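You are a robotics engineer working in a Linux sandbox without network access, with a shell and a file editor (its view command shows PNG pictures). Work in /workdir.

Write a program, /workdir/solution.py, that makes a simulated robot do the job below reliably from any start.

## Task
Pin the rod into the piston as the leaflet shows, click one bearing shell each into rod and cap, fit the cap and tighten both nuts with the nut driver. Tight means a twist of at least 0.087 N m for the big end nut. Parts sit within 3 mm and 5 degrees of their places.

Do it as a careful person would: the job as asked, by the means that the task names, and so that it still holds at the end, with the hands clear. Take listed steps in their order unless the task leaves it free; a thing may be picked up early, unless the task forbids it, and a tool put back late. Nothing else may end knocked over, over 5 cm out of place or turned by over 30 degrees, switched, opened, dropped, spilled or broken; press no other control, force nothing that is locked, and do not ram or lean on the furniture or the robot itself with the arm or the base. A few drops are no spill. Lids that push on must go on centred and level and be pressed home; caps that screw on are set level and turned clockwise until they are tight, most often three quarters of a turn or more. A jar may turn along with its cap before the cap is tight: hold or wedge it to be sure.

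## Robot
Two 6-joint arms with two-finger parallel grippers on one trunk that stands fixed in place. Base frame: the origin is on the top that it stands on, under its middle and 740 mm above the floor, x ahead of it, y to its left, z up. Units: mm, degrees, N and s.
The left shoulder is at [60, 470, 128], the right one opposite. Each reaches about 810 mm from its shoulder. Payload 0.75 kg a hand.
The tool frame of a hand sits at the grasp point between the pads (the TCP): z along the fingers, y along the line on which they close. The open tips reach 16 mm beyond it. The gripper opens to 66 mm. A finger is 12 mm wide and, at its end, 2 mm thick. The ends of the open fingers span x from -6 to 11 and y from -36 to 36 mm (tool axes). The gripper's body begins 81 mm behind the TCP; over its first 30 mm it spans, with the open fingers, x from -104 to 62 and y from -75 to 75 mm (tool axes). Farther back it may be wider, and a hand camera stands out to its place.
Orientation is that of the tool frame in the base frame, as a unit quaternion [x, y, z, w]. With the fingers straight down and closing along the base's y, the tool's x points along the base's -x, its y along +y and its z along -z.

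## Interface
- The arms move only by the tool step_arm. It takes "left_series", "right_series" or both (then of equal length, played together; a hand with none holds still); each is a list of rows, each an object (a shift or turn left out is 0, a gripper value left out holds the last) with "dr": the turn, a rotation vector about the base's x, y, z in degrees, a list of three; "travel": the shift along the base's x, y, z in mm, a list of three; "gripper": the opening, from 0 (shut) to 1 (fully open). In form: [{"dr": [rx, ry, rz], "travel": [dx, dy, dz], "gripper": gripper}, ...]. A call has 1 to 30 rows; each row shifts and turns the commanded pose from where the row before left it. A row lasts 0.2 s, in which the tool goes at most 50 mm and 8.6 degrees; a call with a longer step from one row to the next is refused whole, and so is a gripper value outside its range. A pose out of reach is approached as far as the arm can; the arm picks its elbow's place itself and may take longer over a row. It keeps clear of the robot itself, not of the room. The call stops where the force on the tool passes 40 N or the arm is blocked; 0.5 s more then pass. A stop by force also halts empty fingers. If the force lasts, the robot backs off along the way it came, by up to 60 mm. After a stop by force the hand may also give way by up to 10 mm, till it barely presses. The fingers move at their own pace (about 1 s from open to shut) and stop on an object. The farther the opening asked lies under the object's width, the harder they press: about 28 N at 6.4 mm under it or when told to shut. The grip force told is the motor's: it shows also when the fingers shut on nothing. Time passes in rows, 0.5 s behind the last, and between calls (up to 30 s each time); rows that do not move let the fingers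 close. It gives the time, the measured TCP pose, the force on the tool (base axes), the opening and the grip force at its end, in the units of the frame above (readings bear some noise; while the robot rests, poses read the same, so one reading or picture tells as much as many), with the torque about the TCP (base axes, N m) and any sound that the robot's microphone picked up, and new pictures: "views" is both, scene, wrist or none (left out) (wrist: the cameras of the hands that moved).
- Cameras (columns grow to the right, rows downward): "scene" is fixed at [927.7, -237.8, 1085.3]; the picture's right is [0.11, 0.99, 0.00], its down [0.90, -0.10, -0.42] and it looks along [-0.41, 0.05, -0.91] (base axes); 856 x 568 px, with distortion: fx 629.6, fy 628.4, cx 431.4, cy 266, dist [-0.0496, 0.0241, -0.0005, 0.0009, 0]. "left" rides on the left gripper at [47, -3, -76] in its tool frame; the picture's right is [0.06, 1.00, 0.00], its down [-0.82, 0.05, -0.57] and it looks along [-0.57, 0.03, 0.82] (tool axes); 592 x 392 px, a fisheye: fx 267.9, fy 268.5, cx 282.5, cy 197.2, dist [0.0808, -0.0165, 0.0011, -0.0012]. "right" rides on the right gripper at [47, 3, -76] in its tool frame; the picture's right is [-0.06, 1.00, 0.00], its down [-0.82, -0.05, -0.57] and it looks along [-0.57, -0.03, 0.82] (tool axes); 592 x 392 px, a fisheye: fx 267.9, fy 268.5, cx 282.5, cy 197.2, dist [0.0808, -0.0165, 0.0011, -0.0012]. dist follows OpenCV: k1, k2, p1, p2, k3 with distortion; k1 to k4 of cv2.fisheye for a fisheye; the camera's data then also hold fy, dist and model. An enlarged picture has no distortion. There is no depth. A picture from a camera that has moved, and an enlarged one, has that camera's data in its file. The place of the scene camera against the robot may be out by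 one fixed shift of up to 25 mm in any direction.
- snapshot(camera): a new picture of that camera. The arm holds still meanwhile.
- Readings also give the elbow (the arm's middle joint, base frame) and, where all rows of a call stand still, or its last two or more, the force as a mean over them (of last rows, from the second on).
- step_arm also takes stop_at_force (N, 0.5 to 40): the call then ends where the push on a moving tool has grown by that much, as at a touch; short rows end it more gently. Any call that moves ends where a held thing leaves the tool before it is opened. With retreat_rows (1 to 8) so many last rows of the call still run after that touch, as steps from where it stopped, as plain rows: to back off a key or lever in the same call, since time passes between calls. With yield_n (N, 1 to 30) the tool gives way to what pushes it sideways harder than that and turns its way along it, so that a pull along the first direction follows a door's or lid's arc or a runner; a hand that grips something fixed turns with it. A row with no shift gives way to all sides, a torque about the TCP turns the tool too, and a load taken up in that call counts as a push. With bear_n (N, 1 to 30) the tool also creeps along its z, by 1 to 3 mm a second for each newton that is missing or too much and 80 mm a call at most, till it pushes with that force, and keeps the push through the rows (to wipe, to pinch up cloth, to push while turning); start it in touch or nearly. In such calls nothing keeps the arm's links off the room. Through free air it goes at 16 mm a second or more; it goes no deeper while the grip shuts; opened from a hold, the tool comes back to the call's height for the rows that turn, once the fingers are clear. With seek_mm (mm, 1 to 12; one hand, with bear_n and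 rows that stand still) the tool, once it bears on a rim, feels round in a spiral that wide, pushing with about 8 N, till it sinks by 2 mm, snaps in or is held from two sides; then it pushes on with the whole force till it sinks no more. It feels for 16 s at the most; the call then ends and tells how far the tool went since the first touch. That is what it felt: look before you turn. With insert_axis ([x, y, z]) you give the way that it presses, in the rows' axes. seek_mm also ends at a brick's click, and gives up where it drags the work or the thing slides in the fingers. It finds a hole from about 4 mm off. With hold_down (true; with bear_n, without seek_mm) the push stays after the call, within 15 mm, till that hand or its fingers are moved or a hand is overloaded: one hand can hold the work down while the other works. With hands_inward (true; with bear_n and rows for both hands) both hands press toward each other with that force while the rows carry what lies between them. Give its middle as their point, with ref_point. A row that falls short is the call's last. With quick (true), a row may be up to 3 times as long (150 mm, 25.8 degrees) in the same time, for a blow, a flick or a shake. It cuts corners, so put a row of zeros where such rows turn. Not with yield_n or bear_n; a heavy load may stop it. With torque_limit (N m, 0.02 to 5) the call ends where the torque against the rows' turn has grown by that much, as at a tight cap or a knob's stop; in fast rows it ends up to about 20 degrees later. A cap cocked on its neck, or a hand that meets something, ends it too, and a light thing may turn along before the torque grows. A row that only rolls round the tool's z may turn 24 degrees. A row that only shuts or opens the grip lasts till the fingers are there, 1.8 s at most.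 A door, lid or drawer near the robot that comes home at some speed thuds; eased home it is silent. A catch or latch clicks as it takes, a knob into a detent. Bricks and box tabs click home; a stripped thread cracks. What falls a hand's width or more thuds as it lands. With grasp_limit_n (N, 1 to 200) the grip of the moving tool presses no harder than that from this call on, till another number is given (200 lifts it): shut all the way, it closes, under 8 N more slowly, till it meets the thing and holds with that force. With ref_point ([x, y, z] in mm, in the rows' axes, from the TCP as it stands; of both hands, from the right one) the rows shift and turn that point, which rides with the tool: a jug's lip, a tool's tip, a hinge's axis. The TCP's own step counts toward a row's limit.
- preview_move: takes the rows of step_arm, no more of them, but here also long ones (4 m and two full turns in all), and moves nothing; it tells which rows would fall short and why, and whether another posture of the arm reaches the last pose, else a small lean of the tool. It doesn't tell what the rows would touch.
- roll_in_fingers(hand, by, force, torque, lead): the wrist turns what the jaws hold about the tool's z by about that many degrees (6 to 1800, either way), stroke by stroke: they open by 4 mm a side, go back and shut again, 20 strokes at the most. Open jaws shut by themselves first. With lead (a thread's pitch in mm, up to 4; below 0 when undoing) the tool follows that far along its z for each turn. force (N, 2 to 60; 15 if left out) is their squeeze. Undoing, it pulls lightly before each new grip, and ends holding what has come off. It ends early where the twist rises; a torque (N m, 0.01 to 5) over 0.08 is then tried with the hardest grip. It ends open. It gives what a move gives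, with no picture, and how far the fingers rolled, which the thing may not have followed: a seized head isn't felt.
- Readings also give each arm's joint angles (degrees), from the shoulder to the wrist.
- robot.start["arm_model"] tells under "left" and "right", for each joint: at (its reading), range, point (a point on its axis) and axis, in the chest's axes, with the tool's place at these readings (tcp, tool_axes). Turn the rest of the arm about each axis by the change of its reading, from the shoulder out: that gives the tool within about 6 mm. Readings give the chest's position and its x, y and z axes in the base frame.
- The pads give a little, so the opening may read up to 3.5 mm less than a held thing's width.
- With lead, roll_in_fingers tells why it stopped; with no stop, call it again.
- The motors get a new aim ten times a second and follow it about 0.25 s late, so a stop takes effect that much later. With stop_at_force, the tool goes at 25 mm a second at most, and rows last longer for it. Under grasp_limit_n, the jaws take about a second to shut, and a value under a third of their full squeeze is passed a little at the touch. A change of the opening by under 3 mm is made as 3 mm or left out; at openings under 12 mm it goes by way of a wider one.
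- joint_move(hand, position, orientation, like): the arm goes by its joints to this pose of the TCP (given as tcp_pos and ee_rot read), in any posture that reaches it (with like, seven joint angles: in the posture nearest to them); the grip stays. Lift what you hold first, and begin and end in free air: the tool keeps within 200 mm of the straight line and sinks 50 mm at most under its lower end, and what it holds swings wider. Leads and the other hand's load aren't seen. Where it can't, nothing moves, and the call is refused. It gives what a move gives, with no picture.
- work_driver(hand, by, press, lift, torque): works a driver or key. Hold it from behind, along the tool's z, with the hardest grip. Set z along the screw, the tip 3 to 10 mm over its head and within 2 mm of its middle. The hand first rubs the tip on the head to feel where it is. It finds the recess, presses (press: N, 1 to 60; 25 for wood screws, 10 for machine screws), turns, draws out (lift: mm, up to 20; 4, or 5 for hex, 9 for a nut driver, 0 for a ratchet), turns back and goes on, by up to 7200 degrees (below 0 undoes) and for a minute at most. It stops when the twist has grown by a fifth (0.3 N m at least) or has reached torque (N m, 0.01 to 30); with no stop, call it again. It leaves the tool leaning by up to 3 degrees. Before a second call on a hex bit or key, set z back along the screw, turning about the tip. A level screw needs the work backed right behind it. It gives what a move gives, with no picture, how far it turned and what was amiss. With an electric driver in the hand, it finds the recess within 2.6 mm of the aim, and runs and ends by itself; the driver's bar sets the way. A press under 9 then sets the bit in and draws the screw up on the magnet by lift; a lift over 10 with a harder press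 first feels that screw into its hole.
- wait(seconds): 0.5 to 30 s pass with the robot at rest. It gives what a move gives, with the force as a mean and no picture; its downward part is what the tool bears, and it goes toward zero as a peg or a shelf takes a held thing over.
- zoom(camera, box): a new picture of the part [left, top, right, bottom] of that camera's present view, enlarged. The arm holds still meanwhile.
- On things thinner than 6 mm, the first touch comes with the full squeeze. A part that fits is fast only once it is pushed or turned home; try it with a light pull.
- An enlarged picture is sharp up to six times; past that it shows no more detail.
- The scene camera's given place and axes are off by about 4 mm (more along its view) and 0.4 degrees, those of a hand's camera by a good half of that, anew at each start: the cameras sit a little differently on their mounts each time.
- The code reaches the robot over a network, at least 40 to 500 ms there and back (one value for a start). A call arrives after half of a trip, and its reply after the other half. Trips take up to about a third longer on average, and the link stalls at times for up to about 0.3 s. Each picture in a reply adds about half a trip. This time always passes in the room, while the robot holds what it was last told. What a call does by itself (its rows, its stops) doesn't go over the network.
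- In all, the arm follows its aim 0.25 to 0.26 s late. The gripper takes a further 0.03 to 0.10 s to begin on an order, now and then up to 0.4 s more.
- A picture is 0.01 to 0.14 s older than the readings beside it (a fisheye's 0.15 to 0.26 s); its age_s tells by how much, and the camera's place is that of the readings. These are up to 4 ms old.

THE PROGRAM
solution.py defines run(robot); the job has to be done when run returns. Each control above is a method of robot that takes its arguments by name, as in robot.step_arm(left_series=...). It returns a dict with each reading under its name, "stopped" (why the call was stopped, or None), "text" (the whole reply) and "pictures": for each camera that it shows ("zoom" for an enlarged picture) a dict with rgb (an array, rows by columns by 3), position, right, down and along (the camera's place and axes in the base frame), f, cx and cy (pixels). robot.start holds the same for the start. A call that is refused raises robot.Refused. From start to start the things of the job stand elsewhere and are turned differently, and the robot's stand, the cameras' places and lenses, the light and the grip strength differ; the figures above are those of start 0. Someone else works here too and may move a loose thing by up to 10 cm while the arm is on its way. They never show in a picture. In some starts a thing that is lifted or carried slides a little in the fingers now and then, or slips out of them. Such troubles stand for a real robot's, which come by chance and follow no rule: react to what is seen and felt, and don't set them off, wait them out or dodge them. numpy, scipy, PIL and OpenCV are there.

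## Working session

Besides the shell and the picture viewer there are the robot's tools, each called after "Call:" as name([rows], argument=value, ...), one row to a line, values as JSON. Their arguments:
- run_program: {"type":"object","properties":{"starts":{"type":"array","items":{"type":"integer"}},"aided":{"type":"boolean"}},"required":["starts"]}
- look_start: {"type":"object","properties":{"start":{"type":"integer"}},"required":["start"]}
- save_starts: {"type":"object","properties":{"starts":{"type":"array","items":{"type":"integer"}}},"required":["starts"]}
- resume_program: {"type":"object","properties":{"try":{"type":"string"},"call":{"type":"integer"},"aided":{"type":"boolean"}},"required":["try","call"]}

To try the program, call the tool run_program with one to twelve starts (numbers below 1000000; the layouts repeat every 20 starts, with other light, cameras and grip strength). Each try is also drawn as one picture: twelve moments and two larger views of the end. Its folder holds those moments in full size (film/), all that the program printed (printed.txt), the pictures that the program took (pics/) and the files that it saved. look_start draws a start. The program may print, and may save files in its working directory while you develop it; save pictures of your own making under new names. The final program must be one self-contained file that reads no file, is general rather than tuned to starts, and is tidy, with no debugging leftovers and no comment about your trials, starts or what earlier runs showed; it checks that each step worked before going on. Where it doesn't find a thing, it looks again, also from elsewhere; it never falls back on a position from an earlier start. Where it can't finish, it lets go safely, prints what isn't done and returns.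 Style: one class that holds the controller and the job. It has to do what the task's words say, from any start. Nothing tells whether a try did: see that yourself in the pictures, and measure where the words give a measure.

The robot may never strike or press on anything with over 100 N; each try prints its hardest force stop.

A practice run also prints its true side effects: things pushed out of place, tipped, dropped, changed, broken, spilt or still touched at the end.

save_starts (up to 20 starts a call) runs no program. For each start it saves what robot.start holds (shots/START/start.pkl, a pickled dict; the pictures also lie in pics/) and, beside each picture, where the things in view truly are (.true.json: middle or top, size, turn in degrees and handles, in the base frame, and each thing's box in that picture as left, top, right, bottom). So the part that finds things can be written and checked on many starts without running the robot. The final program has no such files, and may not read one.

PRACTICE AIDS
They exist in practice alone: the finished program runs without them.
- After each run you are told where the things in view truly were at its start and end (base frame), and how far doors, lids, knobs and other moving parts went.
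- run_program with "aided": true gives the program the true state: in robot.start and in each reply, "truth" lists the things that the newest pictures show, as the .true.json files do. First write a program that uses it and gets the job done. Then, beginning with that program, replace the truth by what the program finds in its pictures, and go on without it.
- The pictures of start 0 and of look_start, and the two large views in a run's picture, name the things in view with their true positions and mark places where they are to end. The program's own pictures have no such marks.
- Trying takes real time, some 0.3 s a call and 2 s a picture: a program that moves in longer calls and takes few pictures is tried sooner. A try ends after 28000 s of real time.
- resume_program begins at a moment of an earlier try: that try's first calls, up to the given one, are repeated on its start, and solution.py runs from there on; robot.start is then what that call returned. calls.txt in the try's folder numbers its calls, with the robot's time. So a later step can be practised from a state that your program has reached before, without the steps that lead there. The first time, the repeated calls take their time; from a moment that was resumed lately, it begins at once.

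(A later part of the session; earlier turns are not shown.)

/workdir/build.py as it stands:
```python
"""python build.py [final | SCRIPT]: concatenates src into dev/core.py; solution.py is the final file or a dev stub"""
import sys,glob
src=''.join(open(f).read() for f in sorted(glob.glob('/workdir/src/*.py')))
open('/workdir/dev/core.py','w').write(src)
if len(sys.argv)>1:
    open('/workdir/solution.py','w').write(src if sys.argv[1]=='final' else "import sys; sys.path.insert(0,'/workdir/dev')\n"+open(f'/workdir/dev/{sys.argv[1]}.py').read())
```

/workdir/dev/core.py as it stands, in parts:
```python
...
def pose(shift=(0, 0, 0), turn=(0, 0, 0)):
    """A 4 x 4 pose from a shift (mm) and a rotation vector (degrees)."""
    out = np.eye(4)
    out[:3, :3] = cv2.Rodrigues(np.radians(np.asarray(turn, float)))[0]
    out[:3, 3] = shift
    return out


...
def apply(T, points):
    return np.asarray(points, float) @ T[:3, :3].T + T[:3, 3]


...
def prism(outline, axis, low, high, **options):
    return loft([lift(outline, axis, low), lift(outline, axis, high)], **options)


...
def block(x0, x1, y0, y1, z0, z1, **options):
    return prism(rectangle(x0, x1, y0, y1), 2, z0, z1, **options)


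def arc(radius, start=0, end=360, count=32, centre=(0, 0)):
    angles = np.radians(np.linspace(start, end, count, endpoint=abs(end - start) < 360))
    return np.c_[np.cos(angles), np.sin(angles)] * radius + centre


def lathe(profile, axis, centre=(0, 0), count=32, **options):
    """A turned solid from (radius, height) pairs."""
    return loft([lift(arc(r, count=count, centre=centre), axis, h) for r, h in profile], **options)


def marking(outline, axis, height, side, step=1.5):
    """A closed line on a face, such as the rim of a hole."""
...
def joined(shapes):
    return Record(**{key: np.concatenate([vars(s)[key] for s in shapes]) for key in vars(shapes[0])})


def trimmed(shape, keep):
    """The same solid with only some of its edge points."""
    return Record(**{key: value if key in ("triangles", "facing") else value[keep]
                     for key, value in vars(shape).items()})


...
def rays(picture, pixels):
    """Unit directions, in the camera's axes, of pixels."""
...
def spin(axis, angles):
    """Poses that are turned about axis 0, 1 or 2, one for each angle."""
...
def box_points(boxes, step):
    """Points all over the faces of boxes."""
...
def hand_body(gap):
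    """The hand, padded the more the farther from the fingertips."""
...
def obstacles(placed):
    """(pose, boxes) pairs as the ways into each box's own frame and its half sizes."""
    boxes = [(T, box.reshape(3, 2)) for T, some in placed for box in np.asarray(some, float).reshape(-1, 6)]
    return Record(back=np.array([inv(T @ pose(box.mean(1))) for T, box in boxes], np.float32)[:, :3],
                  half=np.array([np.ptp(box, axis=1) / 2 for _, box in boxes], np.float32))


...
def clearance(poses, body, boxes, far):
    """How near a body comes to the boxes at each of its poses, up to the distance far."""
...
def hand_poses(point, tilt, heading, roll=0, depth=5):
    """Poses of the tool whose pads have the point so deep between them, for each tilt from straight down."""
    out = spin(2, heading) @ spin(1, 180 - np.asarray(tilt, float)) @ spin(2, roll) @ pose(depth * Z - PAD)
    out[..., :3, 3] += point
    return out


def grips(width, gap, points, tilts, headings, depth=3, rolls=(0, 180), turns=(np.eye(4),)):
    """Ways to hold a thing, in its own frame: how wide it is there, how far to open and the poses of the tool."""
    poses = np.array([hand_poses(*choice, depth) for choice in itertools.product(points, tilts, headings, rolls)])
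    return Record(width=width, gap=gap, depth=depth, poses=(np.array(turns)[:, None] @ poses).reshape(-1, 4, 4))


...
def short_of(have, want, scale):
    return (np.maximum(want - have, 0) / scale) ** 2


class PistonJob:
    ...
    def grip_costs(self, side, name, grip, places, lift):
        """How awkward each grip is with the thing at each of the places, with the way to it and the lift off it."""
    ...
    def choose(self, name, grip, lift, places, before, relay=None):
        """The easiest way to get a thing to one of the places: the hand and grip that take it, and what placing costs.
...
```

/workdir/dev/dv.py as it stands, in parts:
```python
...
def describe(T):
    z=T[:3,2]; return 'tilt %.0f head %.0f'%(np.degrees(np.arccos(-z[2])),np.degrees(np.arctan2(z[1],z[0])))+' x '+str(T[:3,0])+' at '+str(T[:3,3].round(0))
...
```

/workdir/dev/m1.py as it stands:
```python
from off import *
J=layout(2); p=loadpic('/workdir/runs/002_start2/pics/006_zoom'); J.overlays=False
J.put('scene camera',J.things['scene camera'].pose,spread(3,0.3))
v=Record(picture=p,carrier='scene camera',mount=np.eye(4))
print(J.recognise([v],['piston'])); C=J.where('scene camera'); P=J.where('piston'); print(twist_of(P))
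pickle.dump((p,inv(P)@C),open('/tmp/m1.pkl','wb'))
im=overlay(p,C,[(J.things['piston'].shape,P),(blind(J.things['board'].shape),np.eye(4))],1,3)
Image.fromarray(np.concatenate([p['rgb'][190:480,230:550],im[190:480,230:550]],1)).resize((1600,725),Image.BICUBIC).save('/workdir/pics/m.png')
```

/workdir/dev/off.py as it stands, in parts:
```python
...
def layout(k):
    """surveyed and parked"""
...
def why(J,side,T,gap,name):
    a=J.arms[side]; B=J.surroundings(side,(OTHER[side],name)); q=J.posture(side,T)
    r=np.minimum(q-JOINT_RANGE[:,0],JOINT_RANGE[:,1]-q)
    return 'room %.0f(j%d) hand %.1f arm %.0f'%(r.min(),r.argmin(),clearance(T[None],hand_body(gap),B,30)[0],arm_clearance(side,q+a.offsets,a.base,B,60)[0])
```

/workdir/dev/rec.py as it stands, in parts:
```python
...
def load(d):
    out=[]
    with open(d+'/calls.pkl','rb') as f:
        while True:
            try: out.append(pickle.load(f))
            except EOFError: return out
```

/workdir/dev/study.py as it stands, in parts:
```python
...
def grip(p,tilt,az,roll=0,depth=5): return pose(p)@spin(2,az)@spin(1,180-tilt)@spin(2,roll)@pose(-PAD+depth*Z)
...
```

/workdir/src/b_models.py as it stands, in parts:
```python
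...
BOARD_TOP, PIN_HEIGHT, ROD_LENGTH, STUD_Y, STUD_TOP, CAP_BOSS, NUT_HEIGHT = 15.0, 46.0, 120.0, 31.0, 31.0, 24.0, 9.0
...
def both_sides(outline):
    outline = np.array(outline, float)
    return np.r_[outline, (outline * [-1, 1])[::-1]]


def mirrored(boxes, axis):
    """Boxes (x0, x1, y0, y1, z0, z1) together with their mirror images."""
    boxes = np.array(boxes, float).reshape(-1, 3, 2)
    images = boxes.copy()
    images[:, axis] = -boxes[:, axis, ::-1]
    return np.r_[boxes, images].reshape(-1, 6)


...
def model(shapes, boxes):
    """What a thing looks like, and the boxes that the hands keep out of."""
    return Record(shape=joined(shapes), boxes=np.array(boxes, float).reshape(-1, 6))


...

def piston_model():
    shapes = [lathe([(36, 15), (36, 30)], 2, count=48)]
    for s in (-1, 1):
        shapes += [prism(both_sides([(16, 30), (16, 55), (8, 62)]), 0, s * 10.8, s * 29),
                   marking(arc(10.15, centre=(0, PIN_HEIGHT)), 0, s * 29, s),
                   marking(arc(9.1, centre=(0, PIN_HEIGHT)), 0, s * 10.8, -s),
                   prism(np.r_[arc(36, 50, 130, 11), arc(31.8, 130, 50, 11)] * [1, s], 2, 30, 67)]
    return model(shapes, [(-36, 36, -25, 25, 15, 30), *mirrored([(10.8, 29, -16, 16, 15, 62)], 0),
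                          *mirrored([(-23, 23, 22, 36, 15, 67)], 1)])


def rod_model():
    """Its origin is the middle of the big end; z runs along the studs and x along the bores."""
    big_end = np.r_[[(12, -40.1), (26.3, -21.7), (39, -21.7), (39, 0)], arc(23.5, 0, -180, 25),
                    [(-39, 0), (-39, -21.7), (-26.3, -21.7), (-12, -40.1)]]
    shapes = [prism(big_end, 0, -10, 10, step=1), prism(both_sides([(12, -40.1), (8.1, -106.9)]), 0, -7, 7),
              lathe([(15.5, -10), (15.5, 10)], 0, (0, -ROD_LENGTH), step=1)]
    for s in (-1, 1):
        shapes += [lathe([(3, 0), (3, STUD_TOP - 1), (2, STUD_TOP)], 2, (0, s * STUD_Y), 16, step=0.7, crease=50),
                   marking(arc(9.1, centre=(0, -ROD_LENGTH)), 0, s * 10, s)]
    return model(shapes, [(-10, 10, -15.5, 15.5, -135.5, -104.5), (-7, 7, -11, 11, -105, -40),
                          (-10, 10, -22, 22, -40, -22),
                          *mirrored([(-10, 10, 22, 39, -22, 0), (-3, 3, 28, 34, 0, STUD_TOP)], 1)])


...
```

View /workdir/pics/m.png

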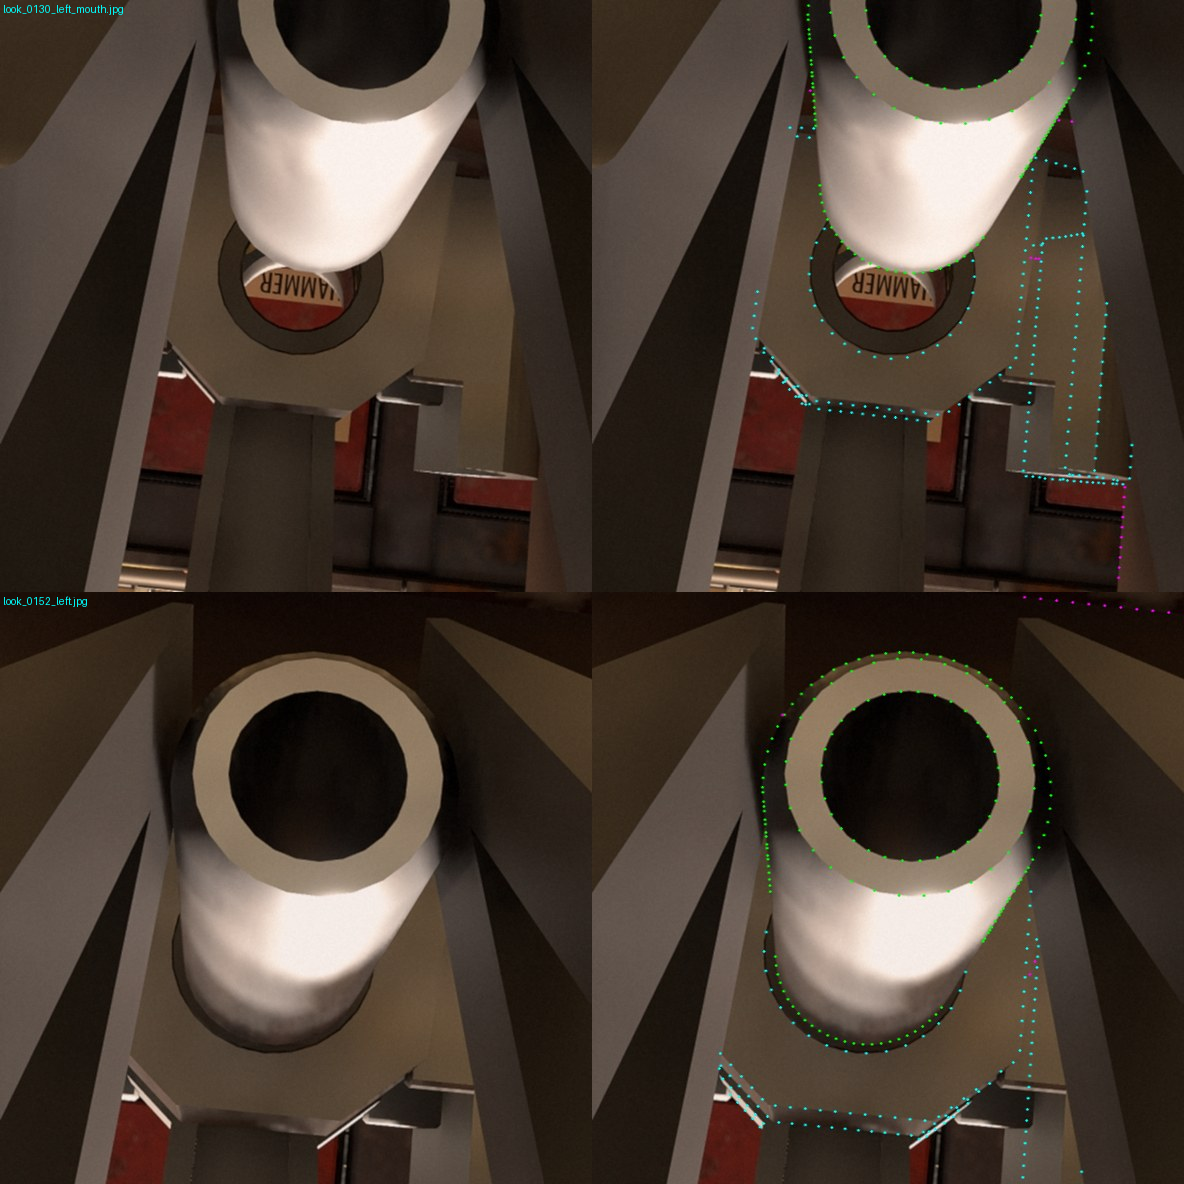

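```bash
cd /workdir/dev; rm ../pics/m.png; sed -i "s#006_zoom'#006_zoom.png'#" m1.py; python m1.py
```

```text
look scene ok board:0.89/888 piston:0.78/446 0.4s
[]
[-0.01 -0.02  0.01 -0.01 -0.02 -0.01]
```

View /workdir/pics/m.png

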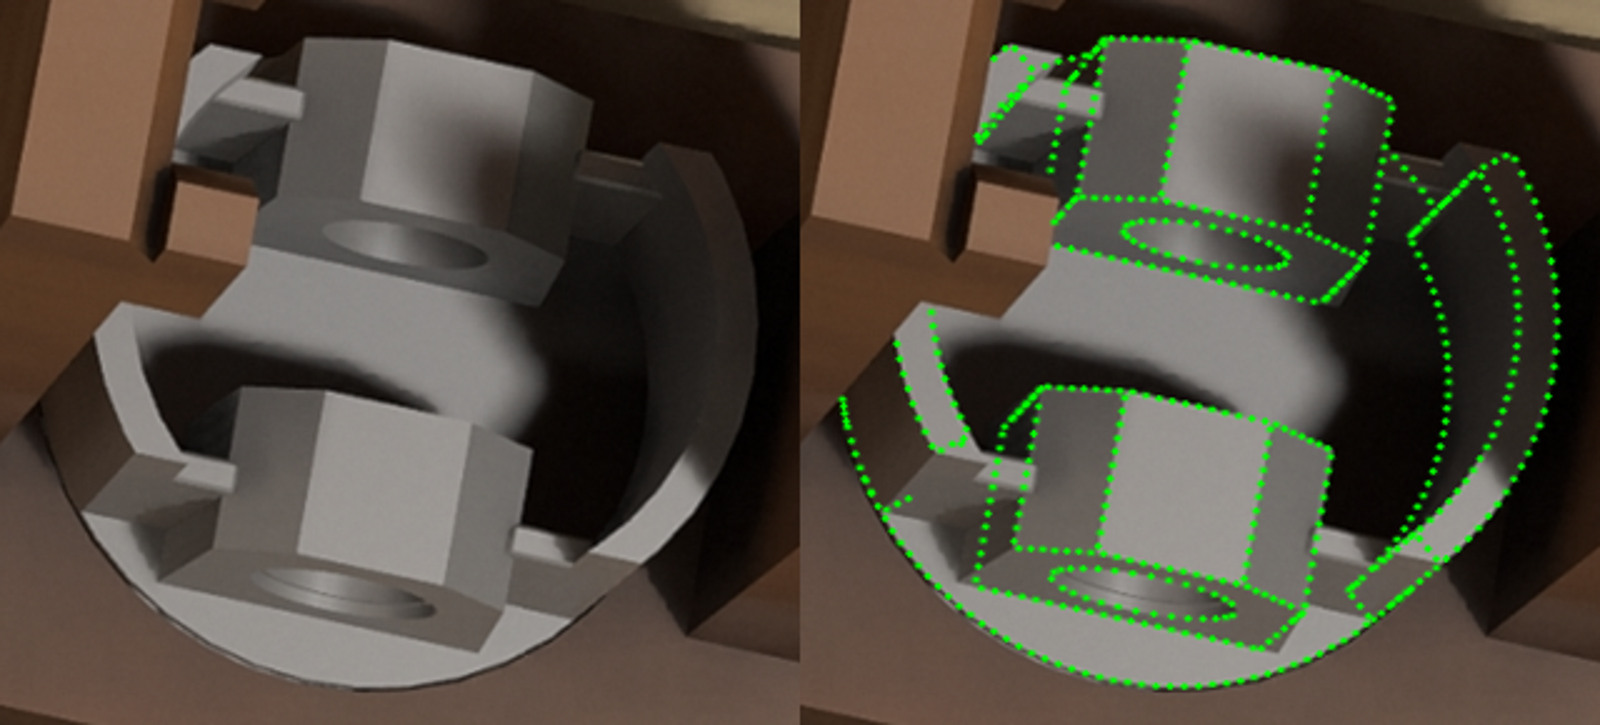

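```bash
cd /workdir/dev; cat > m2.py <<'E'
from off import *
p,C=pickle.load(open('/tmp/m1.pkl','rb'))
def hit(u,v,axis,h):
    d=C[:3,:3]@rays(p,[(230+(u+.5)/2.5-.5,190+(v+.5)/2.5-.5)])[0]; return C[:3,3]+d*(h-C[axis,3])/d[axis]
for n,z,P in [('skirt',67,[(135,452),(180,447),(212,43),(262,55),(660,143),(712,155),(588,553),(640,563)]),('foot',30,[(160,582),(480,652),(255,245),(538,303),(85,513),(133,522),(570,618)]),('top',62,[(300,553),(443,585),(390,40),(535,72)])]:
    print(n,[hit(u,v,2,z).round(1).tolist() for u,v in P])
print('web at y=-16',[hit(u,v,1,-16).round(1).tolist() for u,v in [(232,492),(237,465),(300,120),(303,92)]])
for z in (53,55): print('web',z,[hit(u,v,2,z).round(1).tolist() for u,v in [(173,480),(232,492),(237,465),(217,102),(300,120),(303,92),(513,550),(516,526),(573,562)]])
print('face',[hit(u,v,0,29).round(1).tolist() for u,v in [(215,548),(503,612),(250,574),(437,610)]])
E
python m2.py
```

```text
skirt [[23.1, -27.6, 67.0], [21.5, -23.0, 67.0], [-23.2, -27.4, 67.0], [-23.1, -21.8, 67.0], [-22.9, 22.0, 67.0], [-22.8, 27.7, 67.0], [23.2, 21.9, 67.0], [23.1, 27.5, 67.0]]
foot [[28.9, -17.6, 30.0], [28.9, 18.3, 30.0], [-10.8, -14.0, 30.0], [-11.2, 17.9, 30.0], [23.1, -27.1, 30.0], [23.0, -21.7, 30.0], [22.9, 27.3, 30.0]]
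top [[29.0, -7.6, 62.0], [29.0, 8.1, 62.0], [-29.0, -7.8, 62.0], [-29.0, 8.2, 62.0]]
web at y=-16 [[24.1, -16.0, 62.4], [21.1, -16.0, 62.5], [-17.9, -16.0, 62.9], [-21.4, -16.0, 61.2]]
web 53 [[22.2, -21.2, 53.0], [22.1, -14.7, 53.0], [19.1, -14.7, 53.0], [-20.3, -23.9, 53.0], [-20.3, -14.7, 53.0], [-23.5, -14.9, 53.0], [21.7, 16.2, 53.0], [19.0, 16.1, 53.0], [21.6, 22.8, 53.0]]
web 55 [[22.6, -21.5, 55.0], [22.5, -15.0, 55.0], [19.5, -15.0, 55.0], [-19.8, -24.2, 55.0], [-19.8, -14.9, 55.0], [-23.0, -15.2, 55.0], [22.1, 15.9, 55.0], [19.5, 15.8, 55.0], [22.0, 22.5, 55.0]]
face [[29.0, -15.7, 54.9], [29.0, 16.0, 54.6], [29.0, -10.2, 45.3], [29.0, 10.0, 48.1]]
```

```bash
cd /workdir; python - <<'E'
p='src/b_models.py'; s=open(p).read()
a=s.index('def piston_model'); b=s.index('def rod_model')
s=s[:a]+'''def piston_model():
    """It stands on its crown. A ring shuts the bore at -x, so the pin goes in from +x."""
    shapes = [lathe([(36, 15), (36, 30)], 2, count=48), marking(arc(7, centre=(0, PIN_HEIGHT)), 0, -28.8, -1)]
    for s in (-1, 1):
        shapes += [prism(both_sides([(18, 30), (15.8, 55), (8, 62)]), 0, s * 10.9, s * 29),
                   marking(arc(10.15, centre=(0, PIN_HEIGHT)), 0, s * 29, s),
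                   marking(arc(9.1, centre=(0, PIN_HEIGHT)), 0, s * 10.9, -s),
                   prism(np.r_[arc(36, 50.3, 129.7, 11), arc(31.8, 136.3, 43.7, 11)] * [1, s], 2, 30, 67)]
        webs = joined([block(s * 20, s * 22.9, t * 15, t * 24.5, 30, 56) for t in (-1, 1)])
        shapes.append(trimmed(webs, (webs.points[:, 2] > 55.9) & (np.abs(np.abs(webs.points[:, 1]) - 19) < 3.5)))
    return model(shapes, [(-35, 35, -10, 10, 15, 30), (-30, 30, -20, 20, 15, 30),
                          *mirrored([(10.9, 29, -16.5, 16.5, 15, 55), (10.9, 29, -11, 11, 15, 62),
                                     (20, 23, -25, 25, 15, 56)], 0),
                          *mirrored([(-23, 23, 22, 29, 15, 67), (-14, 14, 29, 36, 15, 67), (-20, 20, 29, 33, 15, 67)], 1)])


'''+s[b:]
open(p,'w').write(s)
E
python build.py; cd dev; python m1.py; cat > st2.py <<'E'
from off import *
for k in range(20):
    J=layout(k); J.log=lambda *a:None
    g=grips(32.5,39,[(-26.5,0,z) for z in (44,47,50)],range(45,81,5),(0,),2.5,turns=spin(2,[0,180]))
    c=J.choose('piston',g,20*Z,[spin(2,180)],20*Z,g)
    print(k,[(x.side[0],round(float(x.cost),1)) for x in J.choices],describe(c.grip.poses[c.number]))
E
python st2.py
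```

```text
look scene ok board:0.89/886 piston:0.88/497 0.4s
[]
[ 0.02 -0.01  0.01 -0.   -0.05 -0.04]
0 [('l', 23018.7), ('l', 116.7), ('r', 23085.0), ('r', 116.7)] tilt 45 head 0 x [0.71 0.   0.71] at [-38.  -0.  51.]
1 [('l', 23058.4), ('l', 110.2), ('r', 23028.1), ('r', 110.2)] tilt 50 head 0 x [-0.64  0.   -0.77] at [-35.   0.  61.]
2 [('l', 23018.7), ('l', 104.0), ('r', 23081.5), ('r', 104.0)] tilt 70 head 0 x [-0.34  0.   -0.94] at [-38.   0.  58.]
3 [('l', 23056.4), ('l', 118.2), ('r', 23038.9), ('r', 118.2)] tilt 55 head 0 x [-0.57  0.   -0.82] at [-36.   0.  61.]
4 [('l', 23022.5), ('l', 74.0), ('r', 23027.7), ('r', 74.0)] tilt 50 head 0 x [-0.64  0.   -0.77] at [-35.   0.  61.]
5 [('l', 23073.1), ('l', 116.7), ('r', 23018.7), ('r', 116.7)] tilt 60 head 0 x [-0.5   0.   -0.87] at [-37.   0.  60.]
6 [('l', 23018.7), ('l', 103.4), ('r', 23084.4), ('r', 103.4)] tilt 70 head 0 x [-0.34  0.   -0.94] at [-38.   0.  58.]
7 [('l', 23048.4), ('l', 107.7), ('r', 23035.6), ('r', 107.7)] tilt 50 head 0 x [-0.64  0.   -0.77] at [-35.   0.  61.]
8 [('l', 23021.5), ('l', 69.7), ('r', 23026.0), ('r', 69.7)] tilt 45 head 0 x [-0.71  0.   -0.71] at [-34.   0.  62.]
9 [('l', 23019.3), ('l', 86.7), ('r', 23043.5), ('r', 86.7)] tilt 60 head 0 x [-0.5   0.   -0.87] at [-37.   0.  60.]
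10 [('l', 38730.1), ('l', 4874.1), ('r', 23022.7), ('r', 4874.1)] tilt 70 head 0 x [0.34 0.   0.94] at [-40.  -0.  52.]
11 [('l', 23017.2), ('l', 58.9), ('r', 23018.7), ('r', 58.9)] tilt 60 head 0 x [-0.5   0.   -0.87] at [-37.   0.  60.]
12 [('l', 23018.7), ('l', 106.1), ('r', 23083.1), ('r', 106.1)] tilt 70 head 0 x [-0.34  0.   -0.94] at [-38.   0.  58.]
13 [('l', 23034.5), ('l', 101.6), ('r', 23043.3), ('r', 101.6)] tilt 45 head 0 x [-0.71  0.   -0.71] at [-34.   0.  62.]
14 [('l', 23020.7), ('l', 98.0), ('r', 23053.5), ('r', 98.0)] tilt 50 head 0 x [-0.64  0.   -0.77] at [-35.   0.  61.]
15 [('l', 23018.7), ('l', 63.7), ('r', 23018.7), ('r', 63.7)] tilt 45 head 0 x [-0.71  0.   -0.71] at [-34.   0.  62.]
16 [('l', 22996.9), ('l', 278.3), ('r', 36066.6), ('r', 278.2)] tilt 60 head 0 x [-0.5   0.   -0.87] at [-37.   0.  60.]
17 [('l', 23018.8), ('l', 117.1), ('r', 23072.9), ('r', 117.1)] tilt 45 head 0 x [-0.71  0.   -0.71] at [-34.   0.  62.]
18 [('l', 23018.7), ('l', 99.1), ('r', 23079.2), ('r', 99.1)] tilt 70 head 0 x [-0.34  0.   -0.94] at [-38.   0.  58.]
19 [('l', 23018.7), ('l', 109.2), ('r', 23084.7), ('r', 109.2)] tilt 70 head 0 x [-0.34  0.   -0.94] at [-38.   0.  58.]
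```

```bash
cd /workdir/dev; cat > st2.py <<'E'
from off import *
g=grips(32.5,39,[(-26.5,0,z) for z in (44,47,50)],range(45,81,5),(0,),2.5)
J=layout(0); own=obstacles([(np.eye(4),J.models['piston'].boxes)]); oc=clearance(g.poses,hand_body(39),own,4); print(oc.reshape(3,-1)[:,::2])
for k in range(20):
    J=layout(k); J.log=lambda *a:None; out=[]
    for side in SIDES:
        c=J.grip_costs(side,'piston',g,[np.eye(4)],20*Z)[0]-short_of(np.minimum(oc,2),2,0.6); T=g.poses[c.argmin()]
        out.append(f'{side} {c.min():.0f} tilt {np.degrees(np.arccos(-T[2,2])):.0f} cam{T[2,0]:+.0f} '+why(J,side,T,39,'piston'))
    print(k,' | '.join(out))
E
python st2.py
```

```text
[[-1.27 -1.44 -1.36 -1.12 -0.84 -0.53 -0.18  0.19]
 [-1.27 -1.44 -1.36 -1.12 -0.84 -0.53 -0.18  0.19]
 [-1.27 -1.44 -1.36 -1.12 -0.84 -0.53 -0.18  0.19]]
0 left 0 tilt 45 cam-1 room 17(j1) hand 9.8 arm 24 | right 59 tilt 55 cam-1 room 5(j1) hand 9.6 arm -11
1 left 40 tilt 45 cam-1 room 18(j1) hand 12.9 arm -11 | right 3 tilt 50 cam-1 room 4(j1) hand 14.5 arm 16
2 left 0 tilt 45 cam-1 room 17(j1) hand 9.8 arm 41 | right 55 tilt 70 cam-1 room 5(j1) hand 2.4 arm -12
3 left 38 tilt 45 cam-1 room 18(j1) hand 12.9 arm -9 | right 14 tilt 50 cam-1 room 4(j1) hand 14.5 arm 2
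4 left 4 tilt 45 cam-1 room 18(j1) hand 12.9 arm 9 | right 3 tilt 50 cam-1 room 4(j1) hand 14.5 arm 19
5 left 51 tilt 55 cam-1 room 14(j1) hand 9.6 arm -8 | right 0 tilt 45 cam-1 room 22(j1) hand 9.8 arm 27
6 left 0 tilt 45 cam-1 room 17(j1) hand 9.8 arm 60 | right 55 tilt 70 cam-1 room 5(j1) hand 2.4 arm -12
7 left 30 tilt 45 cam+1 room 18(j1) hand 14.9 arm -7 | right 11 tilt 50 cam-1 room 4(j1) hand 14.5 arm 6
8 left 3 tilt 45 cam-1 room 18(j1) hand 12.9 arm 9 | right 1 tilt 55 cam-1 room 6(j1) hand 15.6 arm 18
9 left 0 tilt 55 cam-1 room 8(j1) hand 15.6 arm 38 | right 25 tilt 45 cam-1 room 16(j1) hand 12.9 arm -4
10 left 4818 tilt 70 cam+1 room -9(j1) hand -34.6 arm -23 | right 4 tilt 45 cam-1 room 25(j1) hand 12.9 arm 7
11 left 4 tilt 60 cam-1 room 1(j1) hand 15.5 arm 19 | right 0 tilt 45 cam-1 room 29(j1) hand 9.8 arm 24
12 left 0 tilt 45 cam-1 room 17(j1) hand 9.8 arm 21 | right 55 tilt 70 cam-1 room 5(j1) hand 2.4 arm -12
13 left 16 tilt 45 cam-1 room 18(j1) hand 12.9 arm 1 | right 18 tilt 50 cam+1 room 5(j1) hand 10.8 arm -0
14 left 2 tilt 45 cam-1 room 18(j1) hand 12.9 arm 12 | right 29 tilt 50 cam-1 room 4(j1) hand 14.5 arm -2
15 left 0 tilt 45 cam-1 room 14(j1) hand 12.9 arm 20 | right 0 tilt 45 cam-1 room 22(j1) hand 9.8 arm 38
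16 left 22959 tilt 45 cam-1 room -22(j2) hand 9.8 arm 3 | right 3 tilt 55 cam-1 room 6(j4) hand 9.6 arm 27
17 left 0 tilt 45 cam-1 room 18(j1) hand 12.9 arm 17 | right 50 tilt 50 cam-1 room 4(j1) hand 14.5 arm -5
18 left 0 tilt 45 cam-1 room 17(j1) hand 9.8 arm 38 | right 52 tilt 65 cam-1 room 5(j1) hand 4.8 arm -11
19 left 0 tilt 45 cam-1 room 17(j1) hand 9.8 arm 32 | right 58 tilt 55 cam-1 room 6(j1) hand 15.6 arm -11
```

```bash
cd /workdir/dev; cat > dial.py <<'E'
from off import *
def sdf(p):
    x,y,z=np.abs(p[...,0]),np.abs(p[...,1]),p[...,2]; r=np.hypot(x,y)
    boss=np.max([10.9-x,x-29,z-62,(y-15.8+0.088*(z-55)),((y-15.8)*7+(z-55)*7.8)/10.48],0)
    web=np.max([20-x,x-23,y-24.5,z-56],0); skirt=np.max([31.8-r,r-36,x-23,z-67],0)
    return np.min([boss,web,skirt],0)
H=np.r_[16.1:-14:-1.0]; S=np.array(FINGER_SECTIONS)[::-1]
pts=np.concatenate([box_points([np.array([np.interp(h,S[:,0],S[:,1]),np.interp(h,S[:,0],S[:,2]),-np.interp(h,S[:,0],S[:,4]),np.interp(h,S[:,0],S[:,4]),h,h])],1.0) for h in H])
pts=np.unique(pts.round(2),axis=0)
edge=np.array([np.isclose(p[0],np.interp(p[2],S[:,0],S[:,1]),atol=.02) or np.isclose(p[0],np.interp(p[2],S[:,0],S[:,2]),atol=.02) or np.isclose(abs(p[1]),np.interp(p[2],S[:,0],S[:,4]),atol=.02) or p[2]>16 for p in pts]); pts=pts[edge]
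def tool(th,r,z,h,tilt=47):
    T=hand_poses((0,0,0),tilt,h,180,0)
    if T[2,0]<0: T=hand_poses((0,0,0),tilt,h,0,0)
    low=apply(T,np.array([-1.6,0,16.1])); T[:3,3]+=np.array([r*np.cos(np.radians(th)),r*np.sin(np.radians(th)),z])-low; return T
def depth(T,psi):
    w=apply(T,pts); w=w[w[:,2]<68]; return sdf(apply(spin(2,-psi),w)).min()
def stroke(psi,th0,th1,r,z,h0,h1,off=(0,0,0),tilt=47):
    start=None; worst=9
    for s in np.linspace(0,1,int((th1-th0)/2.5)+1):
        T=pose(off)@tool(th0+s*(th1-th0),r,z,h0+s*(h1-h0),tilt); d=depth(T,psi)
        if start is None: start=d
        elif d<0:
            D=[(depth(T,psi+k),k) for k in range(9)]; ok=[k for e,k in D if e>=0]
            psi+=ok[0] if ok else max(D)[1]; worst=min(worst,0 if ok else max(D)[0])
    return psi,start,worst
if __name__=='__main__':
    J=layout(15); B=obstacles([(np.eye(4),J.models['board'].boxes)])
    print('post clearance: rows heading, cols angle',list(range(115,246,10)))
    for h in (-20,-10,0,10,20,30,40,50): print(h,clearance(np.array([tool(th,29,57.5,h) for th in range(115,246,10)]),hand_body(0),B,9).round(0))
    offs=[(0,0,0),(1.2,0,0),(-1.2,0,0),(0,0,1.3),(0,0,-1.3)]
    for r,z in ((27,58),(29,57.5),(30.5,55)):
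      for th1,h1 in ((225,30),(235,30),(235,40)):
        print('boss',r,z,th1,h1,[tuple(np.round(stroke(0,143,th1,r,z,0,h1,o),1).tolist()) for o in offs])
E
python dial.py
```

```text
post clearance: rows heading, cols angle [115, 125, 135, 145, 155, 165, 175, 185, 195, 205, 215, 225, 235, 245]
-20 [-4. -1.  4.  7.  9.  9.  9.  9.  9.  9.  9.  9.  9.  5.]
-10 [-2.  2.  7.  9.  9.  9.  9.  9.  9.  9.  9.  9.  7.  2.]
0 [-0.  4.  9.  9.  9.  9.  9.  9.  9.  9.  9.  9.  4. -0.]
10 [ 2.  7.  9.  9.  9.  9.  9.  9.  9.  9.  9.  5.  1. -2.]
20 [  5.   9.   9.   9.   9.   9.   9.   8.   3.  -2.  -6.  -9. -11. -10.]
30 [  0.   4.   7.   6.   6.   3.  -2.  -6.  -8. -11. -10.  -8. -11. -10.]
40 [ -7.  -4.  -1.  -0.  -2.  -5.  -6.  -9.  -9.  -7. -12.  -8.  -7. -10.]
50 [-11.  -9.  -8.  -6.  -6.  -7.  -9.  -7.  -8. -10. -11. -10. -11. -12.]
boss 27 58 225 30 [(74.0, 0.8, 0.0), (77.0, 0.7, 0.0), (72.0, 1.0, 0.0), (71.0, 0.9, 0.0), (77.0, 0.7, -0.1)]
boss 27 58 235 30 [(84.0, 0.8, 0.0), (86.0, 0.7, -0.1), (81.0, 1.0, 0.0), (81.0, 0.9, 0.0), (86.0, 0.7, -0.3)]
boss 27 58 235 40 [(84.0, 0.8, 0.0), (87.0, 0.7, 0.0), (82.0, 1.0, 0.0), (81.0, 0.9, 0.0), (87.0, 0.7, -0.1)]
boss 29 57.5 225 30 [(73.0, 0.6, 0.0), (76.0, 0.5, 0.0), (71.0, 0.8, 0.0), (70.0, 0.7, 0.0), (77.0, 0.2, 0.0)]
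boss 29 57.5 235 30 [(83.0, 0.6, 0.0), (86.0, 0.5, 0.0), (81.0, 0.8, 0.0), (80.0, 0.7, 0.0), (86.0, 0.2, 0.0)]
boss 29 57.5 235 40 [(83.0, 0.6, 0.0), (86.0, 0.5, 0.0), (81.0, 0.8, 0.0), (80.0, 0.7, 0.0), (87.0, 0.2, 0.0)]
boss 30.5 55 225 30 [(78.0, 0.2, 0.0), (80.0, -0.3, -0.0), (75.0, 0.2, 0.0), (75.0, 0.2, 0.0), (80.0, -0.1, -0.1)]
boss 30.5 55 235 30 [(88.0, 0.2, 0.0), (90.0, -0.3, -0.1), (85.0, 0.2, 0.0), (85.0, 0.2, 0.0), (89.0, -0.1, -0.2)]
boss 30.5 55 235 40 [(88.0, 0.2, 0.0), (91.0, -0.3, -0.0), (85.0, 0.2, 0.0), (85.0, 0.2, 0.0), (90.0, -0.1, -0.1)]
```

```bash
cd /workdir/dev; cat > dial2.py <<'E'
from dial import *
offs=[(0,0,0),(1.2,0,0),(-1.2,0,0),(0,0,1.3),(0,0,-1.3)]
f=lambda t:'%.0f/%.1f/%.1f'%t
for r,z in ((29,57.5),(30.5,56.5)):
  for th1,h1 in ((225,0),(235,0),(225,12),(235,12)):
    print('boss',r,z,th1,h1,[f(stroke(0,140,th1,r,z,0,h1,o)) for o in offs])
for r,z in ((29,58.5),(31,59),(31,61)):
  for psi,th0,h0 in ((75,115,0),(80,120,0),(85,125,0),(90,130,0),(85,125,10),(90,130,-10)):
    print('skirt',r,z,psi,th0,h0,[f(stroke(psi,th0,228,r,z,h0,10,o)) for o in offs[:1]+offs[3:]])
E
python dial2.py
```

```text
boss 29 57.5 225 0 ['72/0.1/-0.1', '73/0.1/-0.5', '70/0.2/0.0', '70/0.1/0.0', '73/0.1/-0.7']
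boss 29 57.5 235 0 ['79/0.1/-0.9', '80/0.1/-1.4', '79/0.2/-0.4', '78/0.1/-0.3', '81/0.1/-1.6']
boss 29 57.5 225 12 ['73/0.1/0.0', '76/0.1/0.0', '71/0.2/0.0', '70/0.1/0.0', '76/0.1/-0.1']
boss 29 57.5 235 12 ['83/0.1/-0.1', '84/0.1/-0.4', '80/0.2/0.0', '80/0.1/0.0', '84/0.1/-0.6']
boss 30.5 56.5 225 0 ['74/-0.2/0.0', '75/-0.4/-0.4', '71/-0.1/0.0', '71/-0.0/0.0', '75/-0.3/-0.4']
boss 30.5 56.5 235 0 ['81/-0.2/-0.6', '82/-0.4/-1.1', '80/-0.1/-0.1', '80/-0.0/0.0', '82/-0.3/-1.2']
boss 30.5 56.5 225 12 ['74/-0.2/0.0', '76/-0.4/0.0', '72/-0.1/0.0', '71/-0.0/0.0', '77/-0.3/0.0']
boss 30.5 56.5 235 12 ['84/-0.2/0.0', '85/-0.4/-0.2', '81/-0.1/0.0', '81/-0.0/0.0', '85/-0.3/-0.4']
skirt 29 58.5 75 115 0 ['187/-2.1/-2.1', '187/-2.1/-1.9', '189/-2.1/-2.1']
skirt 29 58.5 80 120 0 ['187/-2.1/-1.9', '187/-2.1/-1.9', '189/-2.1/-2.0']
skirt 29 58.5 85 125 0 ['187/-2.0/-2.0', '187/-2.0/-2.0', '189/-2.0/-2.0']
skirt 29 58.5 90 130 0 ['187/-2.0/-2.0', '187/-2.0/-1.9', '189/-2.0/-2.1']
skirt 29 58.5 85 125 10 ['187/-2.1/-2.1', '187/-2.1/-1.8', '189/-2.1/-2.1']
skirt 29 58.5 90 130 -10 ['187/-2.1/-1.4', '187/-2.1/-1.1', '189/-2.1/-1.6']
skirt 31 59 75 115 0 ['189/-2.0/-2.0', '188/-1.9/-1.9', '190/-2.0/-2.1']
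skirt 31 59 80 120 0 ['189/-2.0/-2.1', '188/-2.0/-2.0', '190/-2.0/-2.1']
skirt 31 59 85 125 0 ['189/-2.1/-1.8', '188/-2.1/-1.7', '190/-2.1/-1.9']
skirt 31 59 90 130 0 ['189/-1.9/-1.2', '188/-1.9/-1.0', '190/-1.9/-1.4']
skirt 31 59 85 125 10 ['189/-2.0/-2.0', '188/-1.9/-2.0', '190/-2.0/-2.0']
skirt 31 59 90 130 -10 ['189/-1.8/-0.0', '188/-1.8/0.0', '190/-1.9/-0.3']
skirt 31 61 75 115 0 ['188/-1.9/-1.8', '187/-1.7/-1.2', '189/-1.9/-2.0']
skirt 31 61 80 120 0 ['188/-2.0/-1.8', '187/-1.7/-1.2', '189/-2.0/-2.0']
skirt 31 61 85 125 0 ['188/-2.1/-1.4', '187/-1.7/-1.0', '189/-2.1/-1.7']
skirt 31 61 90 130 0 ['188/-1.9/-0.9', '187/-1.7/-0.6', '189/-1.9/-1.0']
skirt 31 61 85 125 10 ['188/-1.9/-1.8', '187/-1.7/-1.2', '189/-1.9/-2.0']
skirt 31 61 90 130 -10 ['188/-1.7/0.0', '187/-1.5/0.0', '189/-1.8/0.0']
```

```bash
cd /workdir/dev; cat > dial3.py <<'E'
from dial import *
import sys
J=layout(15); B=obstacles([(np.eye(4),J.models['board'].boxes)])
offs=np.array([(0,0,0),(1,1,1),(1,-1,-1),(-1,1,-1),(-1,-1,1),(1,1,-1),(-1,-1,-1),(1,-1,1),(-1,1,1)])*1.1
def sim(psi,Ts,off):
    start=None; worst=0
    for T in Ts:
        w=apply(T,pts)+off; w=w[w[:,2]<68]
        if not len(w): continue
        f=lambda a: sdf(apply(spin(2,-a),w)).min(); d=f(psi)
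        if start is None: start=d
        elif d<0:
            D=[]
            for k in range(1,10):
                D.append((f(psi+k),k))
                if D[-1][0]>=0: break
            psi+=max(D)[1]; worst=min(worst,max(D)[0])
    return psi,start,worst
def path(th0,th1,r0,r1,r2,z,h0,h1,tilt=46):
    s=np.linspace(0,1,int((th1-th0)/3.5)+1); return np.array([tool(th0+u*(th1-th0),np.interp(u,(0,.3,.7,1),(r0,r1,r1,r2)),z,h0+u*(h1-h0),tilt) for u in s])
def score(kind,p,verbose=False):
    if kind=='boss': Ts=path(p[0],p[1],p[2],p[3],p[4],p[5],0,p[6]); psi=0
    else: Ts=path(p[0],222,p[1],p[2],p[3],p[4],p[5],0); psi=PSI
    post=clearance(Ts,hand_body(0),B,9).min(); R=np.array([sim(psi,Ts,o) for o in offs])
    if verbose: print(kind,p.round(1),'post %.1f'%post,'psi',R[:,0],'start %.1f jam %.1f'%(R[:,1].min(),R[:,2].min()))
    gain=R[:,0].min() if kind=='boss' else min(R[:,0].min(),165)+10*min(R[:,1].min(),post-0.5,2)
    return gain-25*max(0.3-post,0)-25*max(-R[:,1].min(),0)-25*max(-R[:,2].min()-0.4,0)
def opt(kind,p,sig,lo,hi,n=220):
    d=np.random.default_rng(0); p=np.array(p,float); b=score(kind,p)
    for i in range(n):
        q=np.clip(p+d.normal(size=len(p))*sig*(d.random(len(p))<0.5)*(1.2-i/n),lo,hi); s=score(kind,q)
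        if s>=b: p,b=q,s
    score(kind,p,True)
for hmax in (0,8,16): opt('boss',[135,232,32,32,33,55,hmax],np.array([3,3,1,1,1.5,2,4]),[0,0,0,0,0,45,0],[999]*6+[hmax])
for PSI in (80,85,90): print(PSI); opt('skirt',[122+PSI-82,37,32,32,61,0],np.array([2,1.5,1,1,1,3]),[0,0,0,0,45,-5],[999]*5+[10])
E
time python dial3.py
```

```text
boss [150.5 238.1  33.4  27.9  32.6  58.4   0. ] post 1.7 psi [77. 79. 82. 80. 64. 83. 74. 74. 68.] start 0.9 jam -0.4
boss [145.6 235.2  31.2  30.2  32.5  56.3   8. ] post 1.6 psi [81. 82. 87. 82. 69. 85. 81. 81. 76.] start 0.1 jam -0.4
boss [150.2 236.2  33.8  27.2  28.   60.7  10. ] post 1.2 psi [77. 76. 83. 77. 72. 80. 78. 77. 72.] start 1.0 jam -0.4
80
skirt [126.3  41.   33.9  28.   63.    1.8] post 2.5 psi [178. 176. 182. 176. 179. 177. 181. 181. 175.] start 2.0 jam -0.0
85
skirt [126.6  41.1  37.   29.4  62.2   1.7] post 2.6 psi [179. 177. 183. 178. 181. 178. 182. 182. 176.] start 2.9 jam -0.2
90
skirt [126.7  39.   36.8  28.2  63.6  -3.6] post 2.9 psi [178. 176. 181. 176. 178. 177. 179. 179. 173.] start 3.6 jam -0.1
real	1m21.516s
user	1m20.924s
sys	0m0.732s
```

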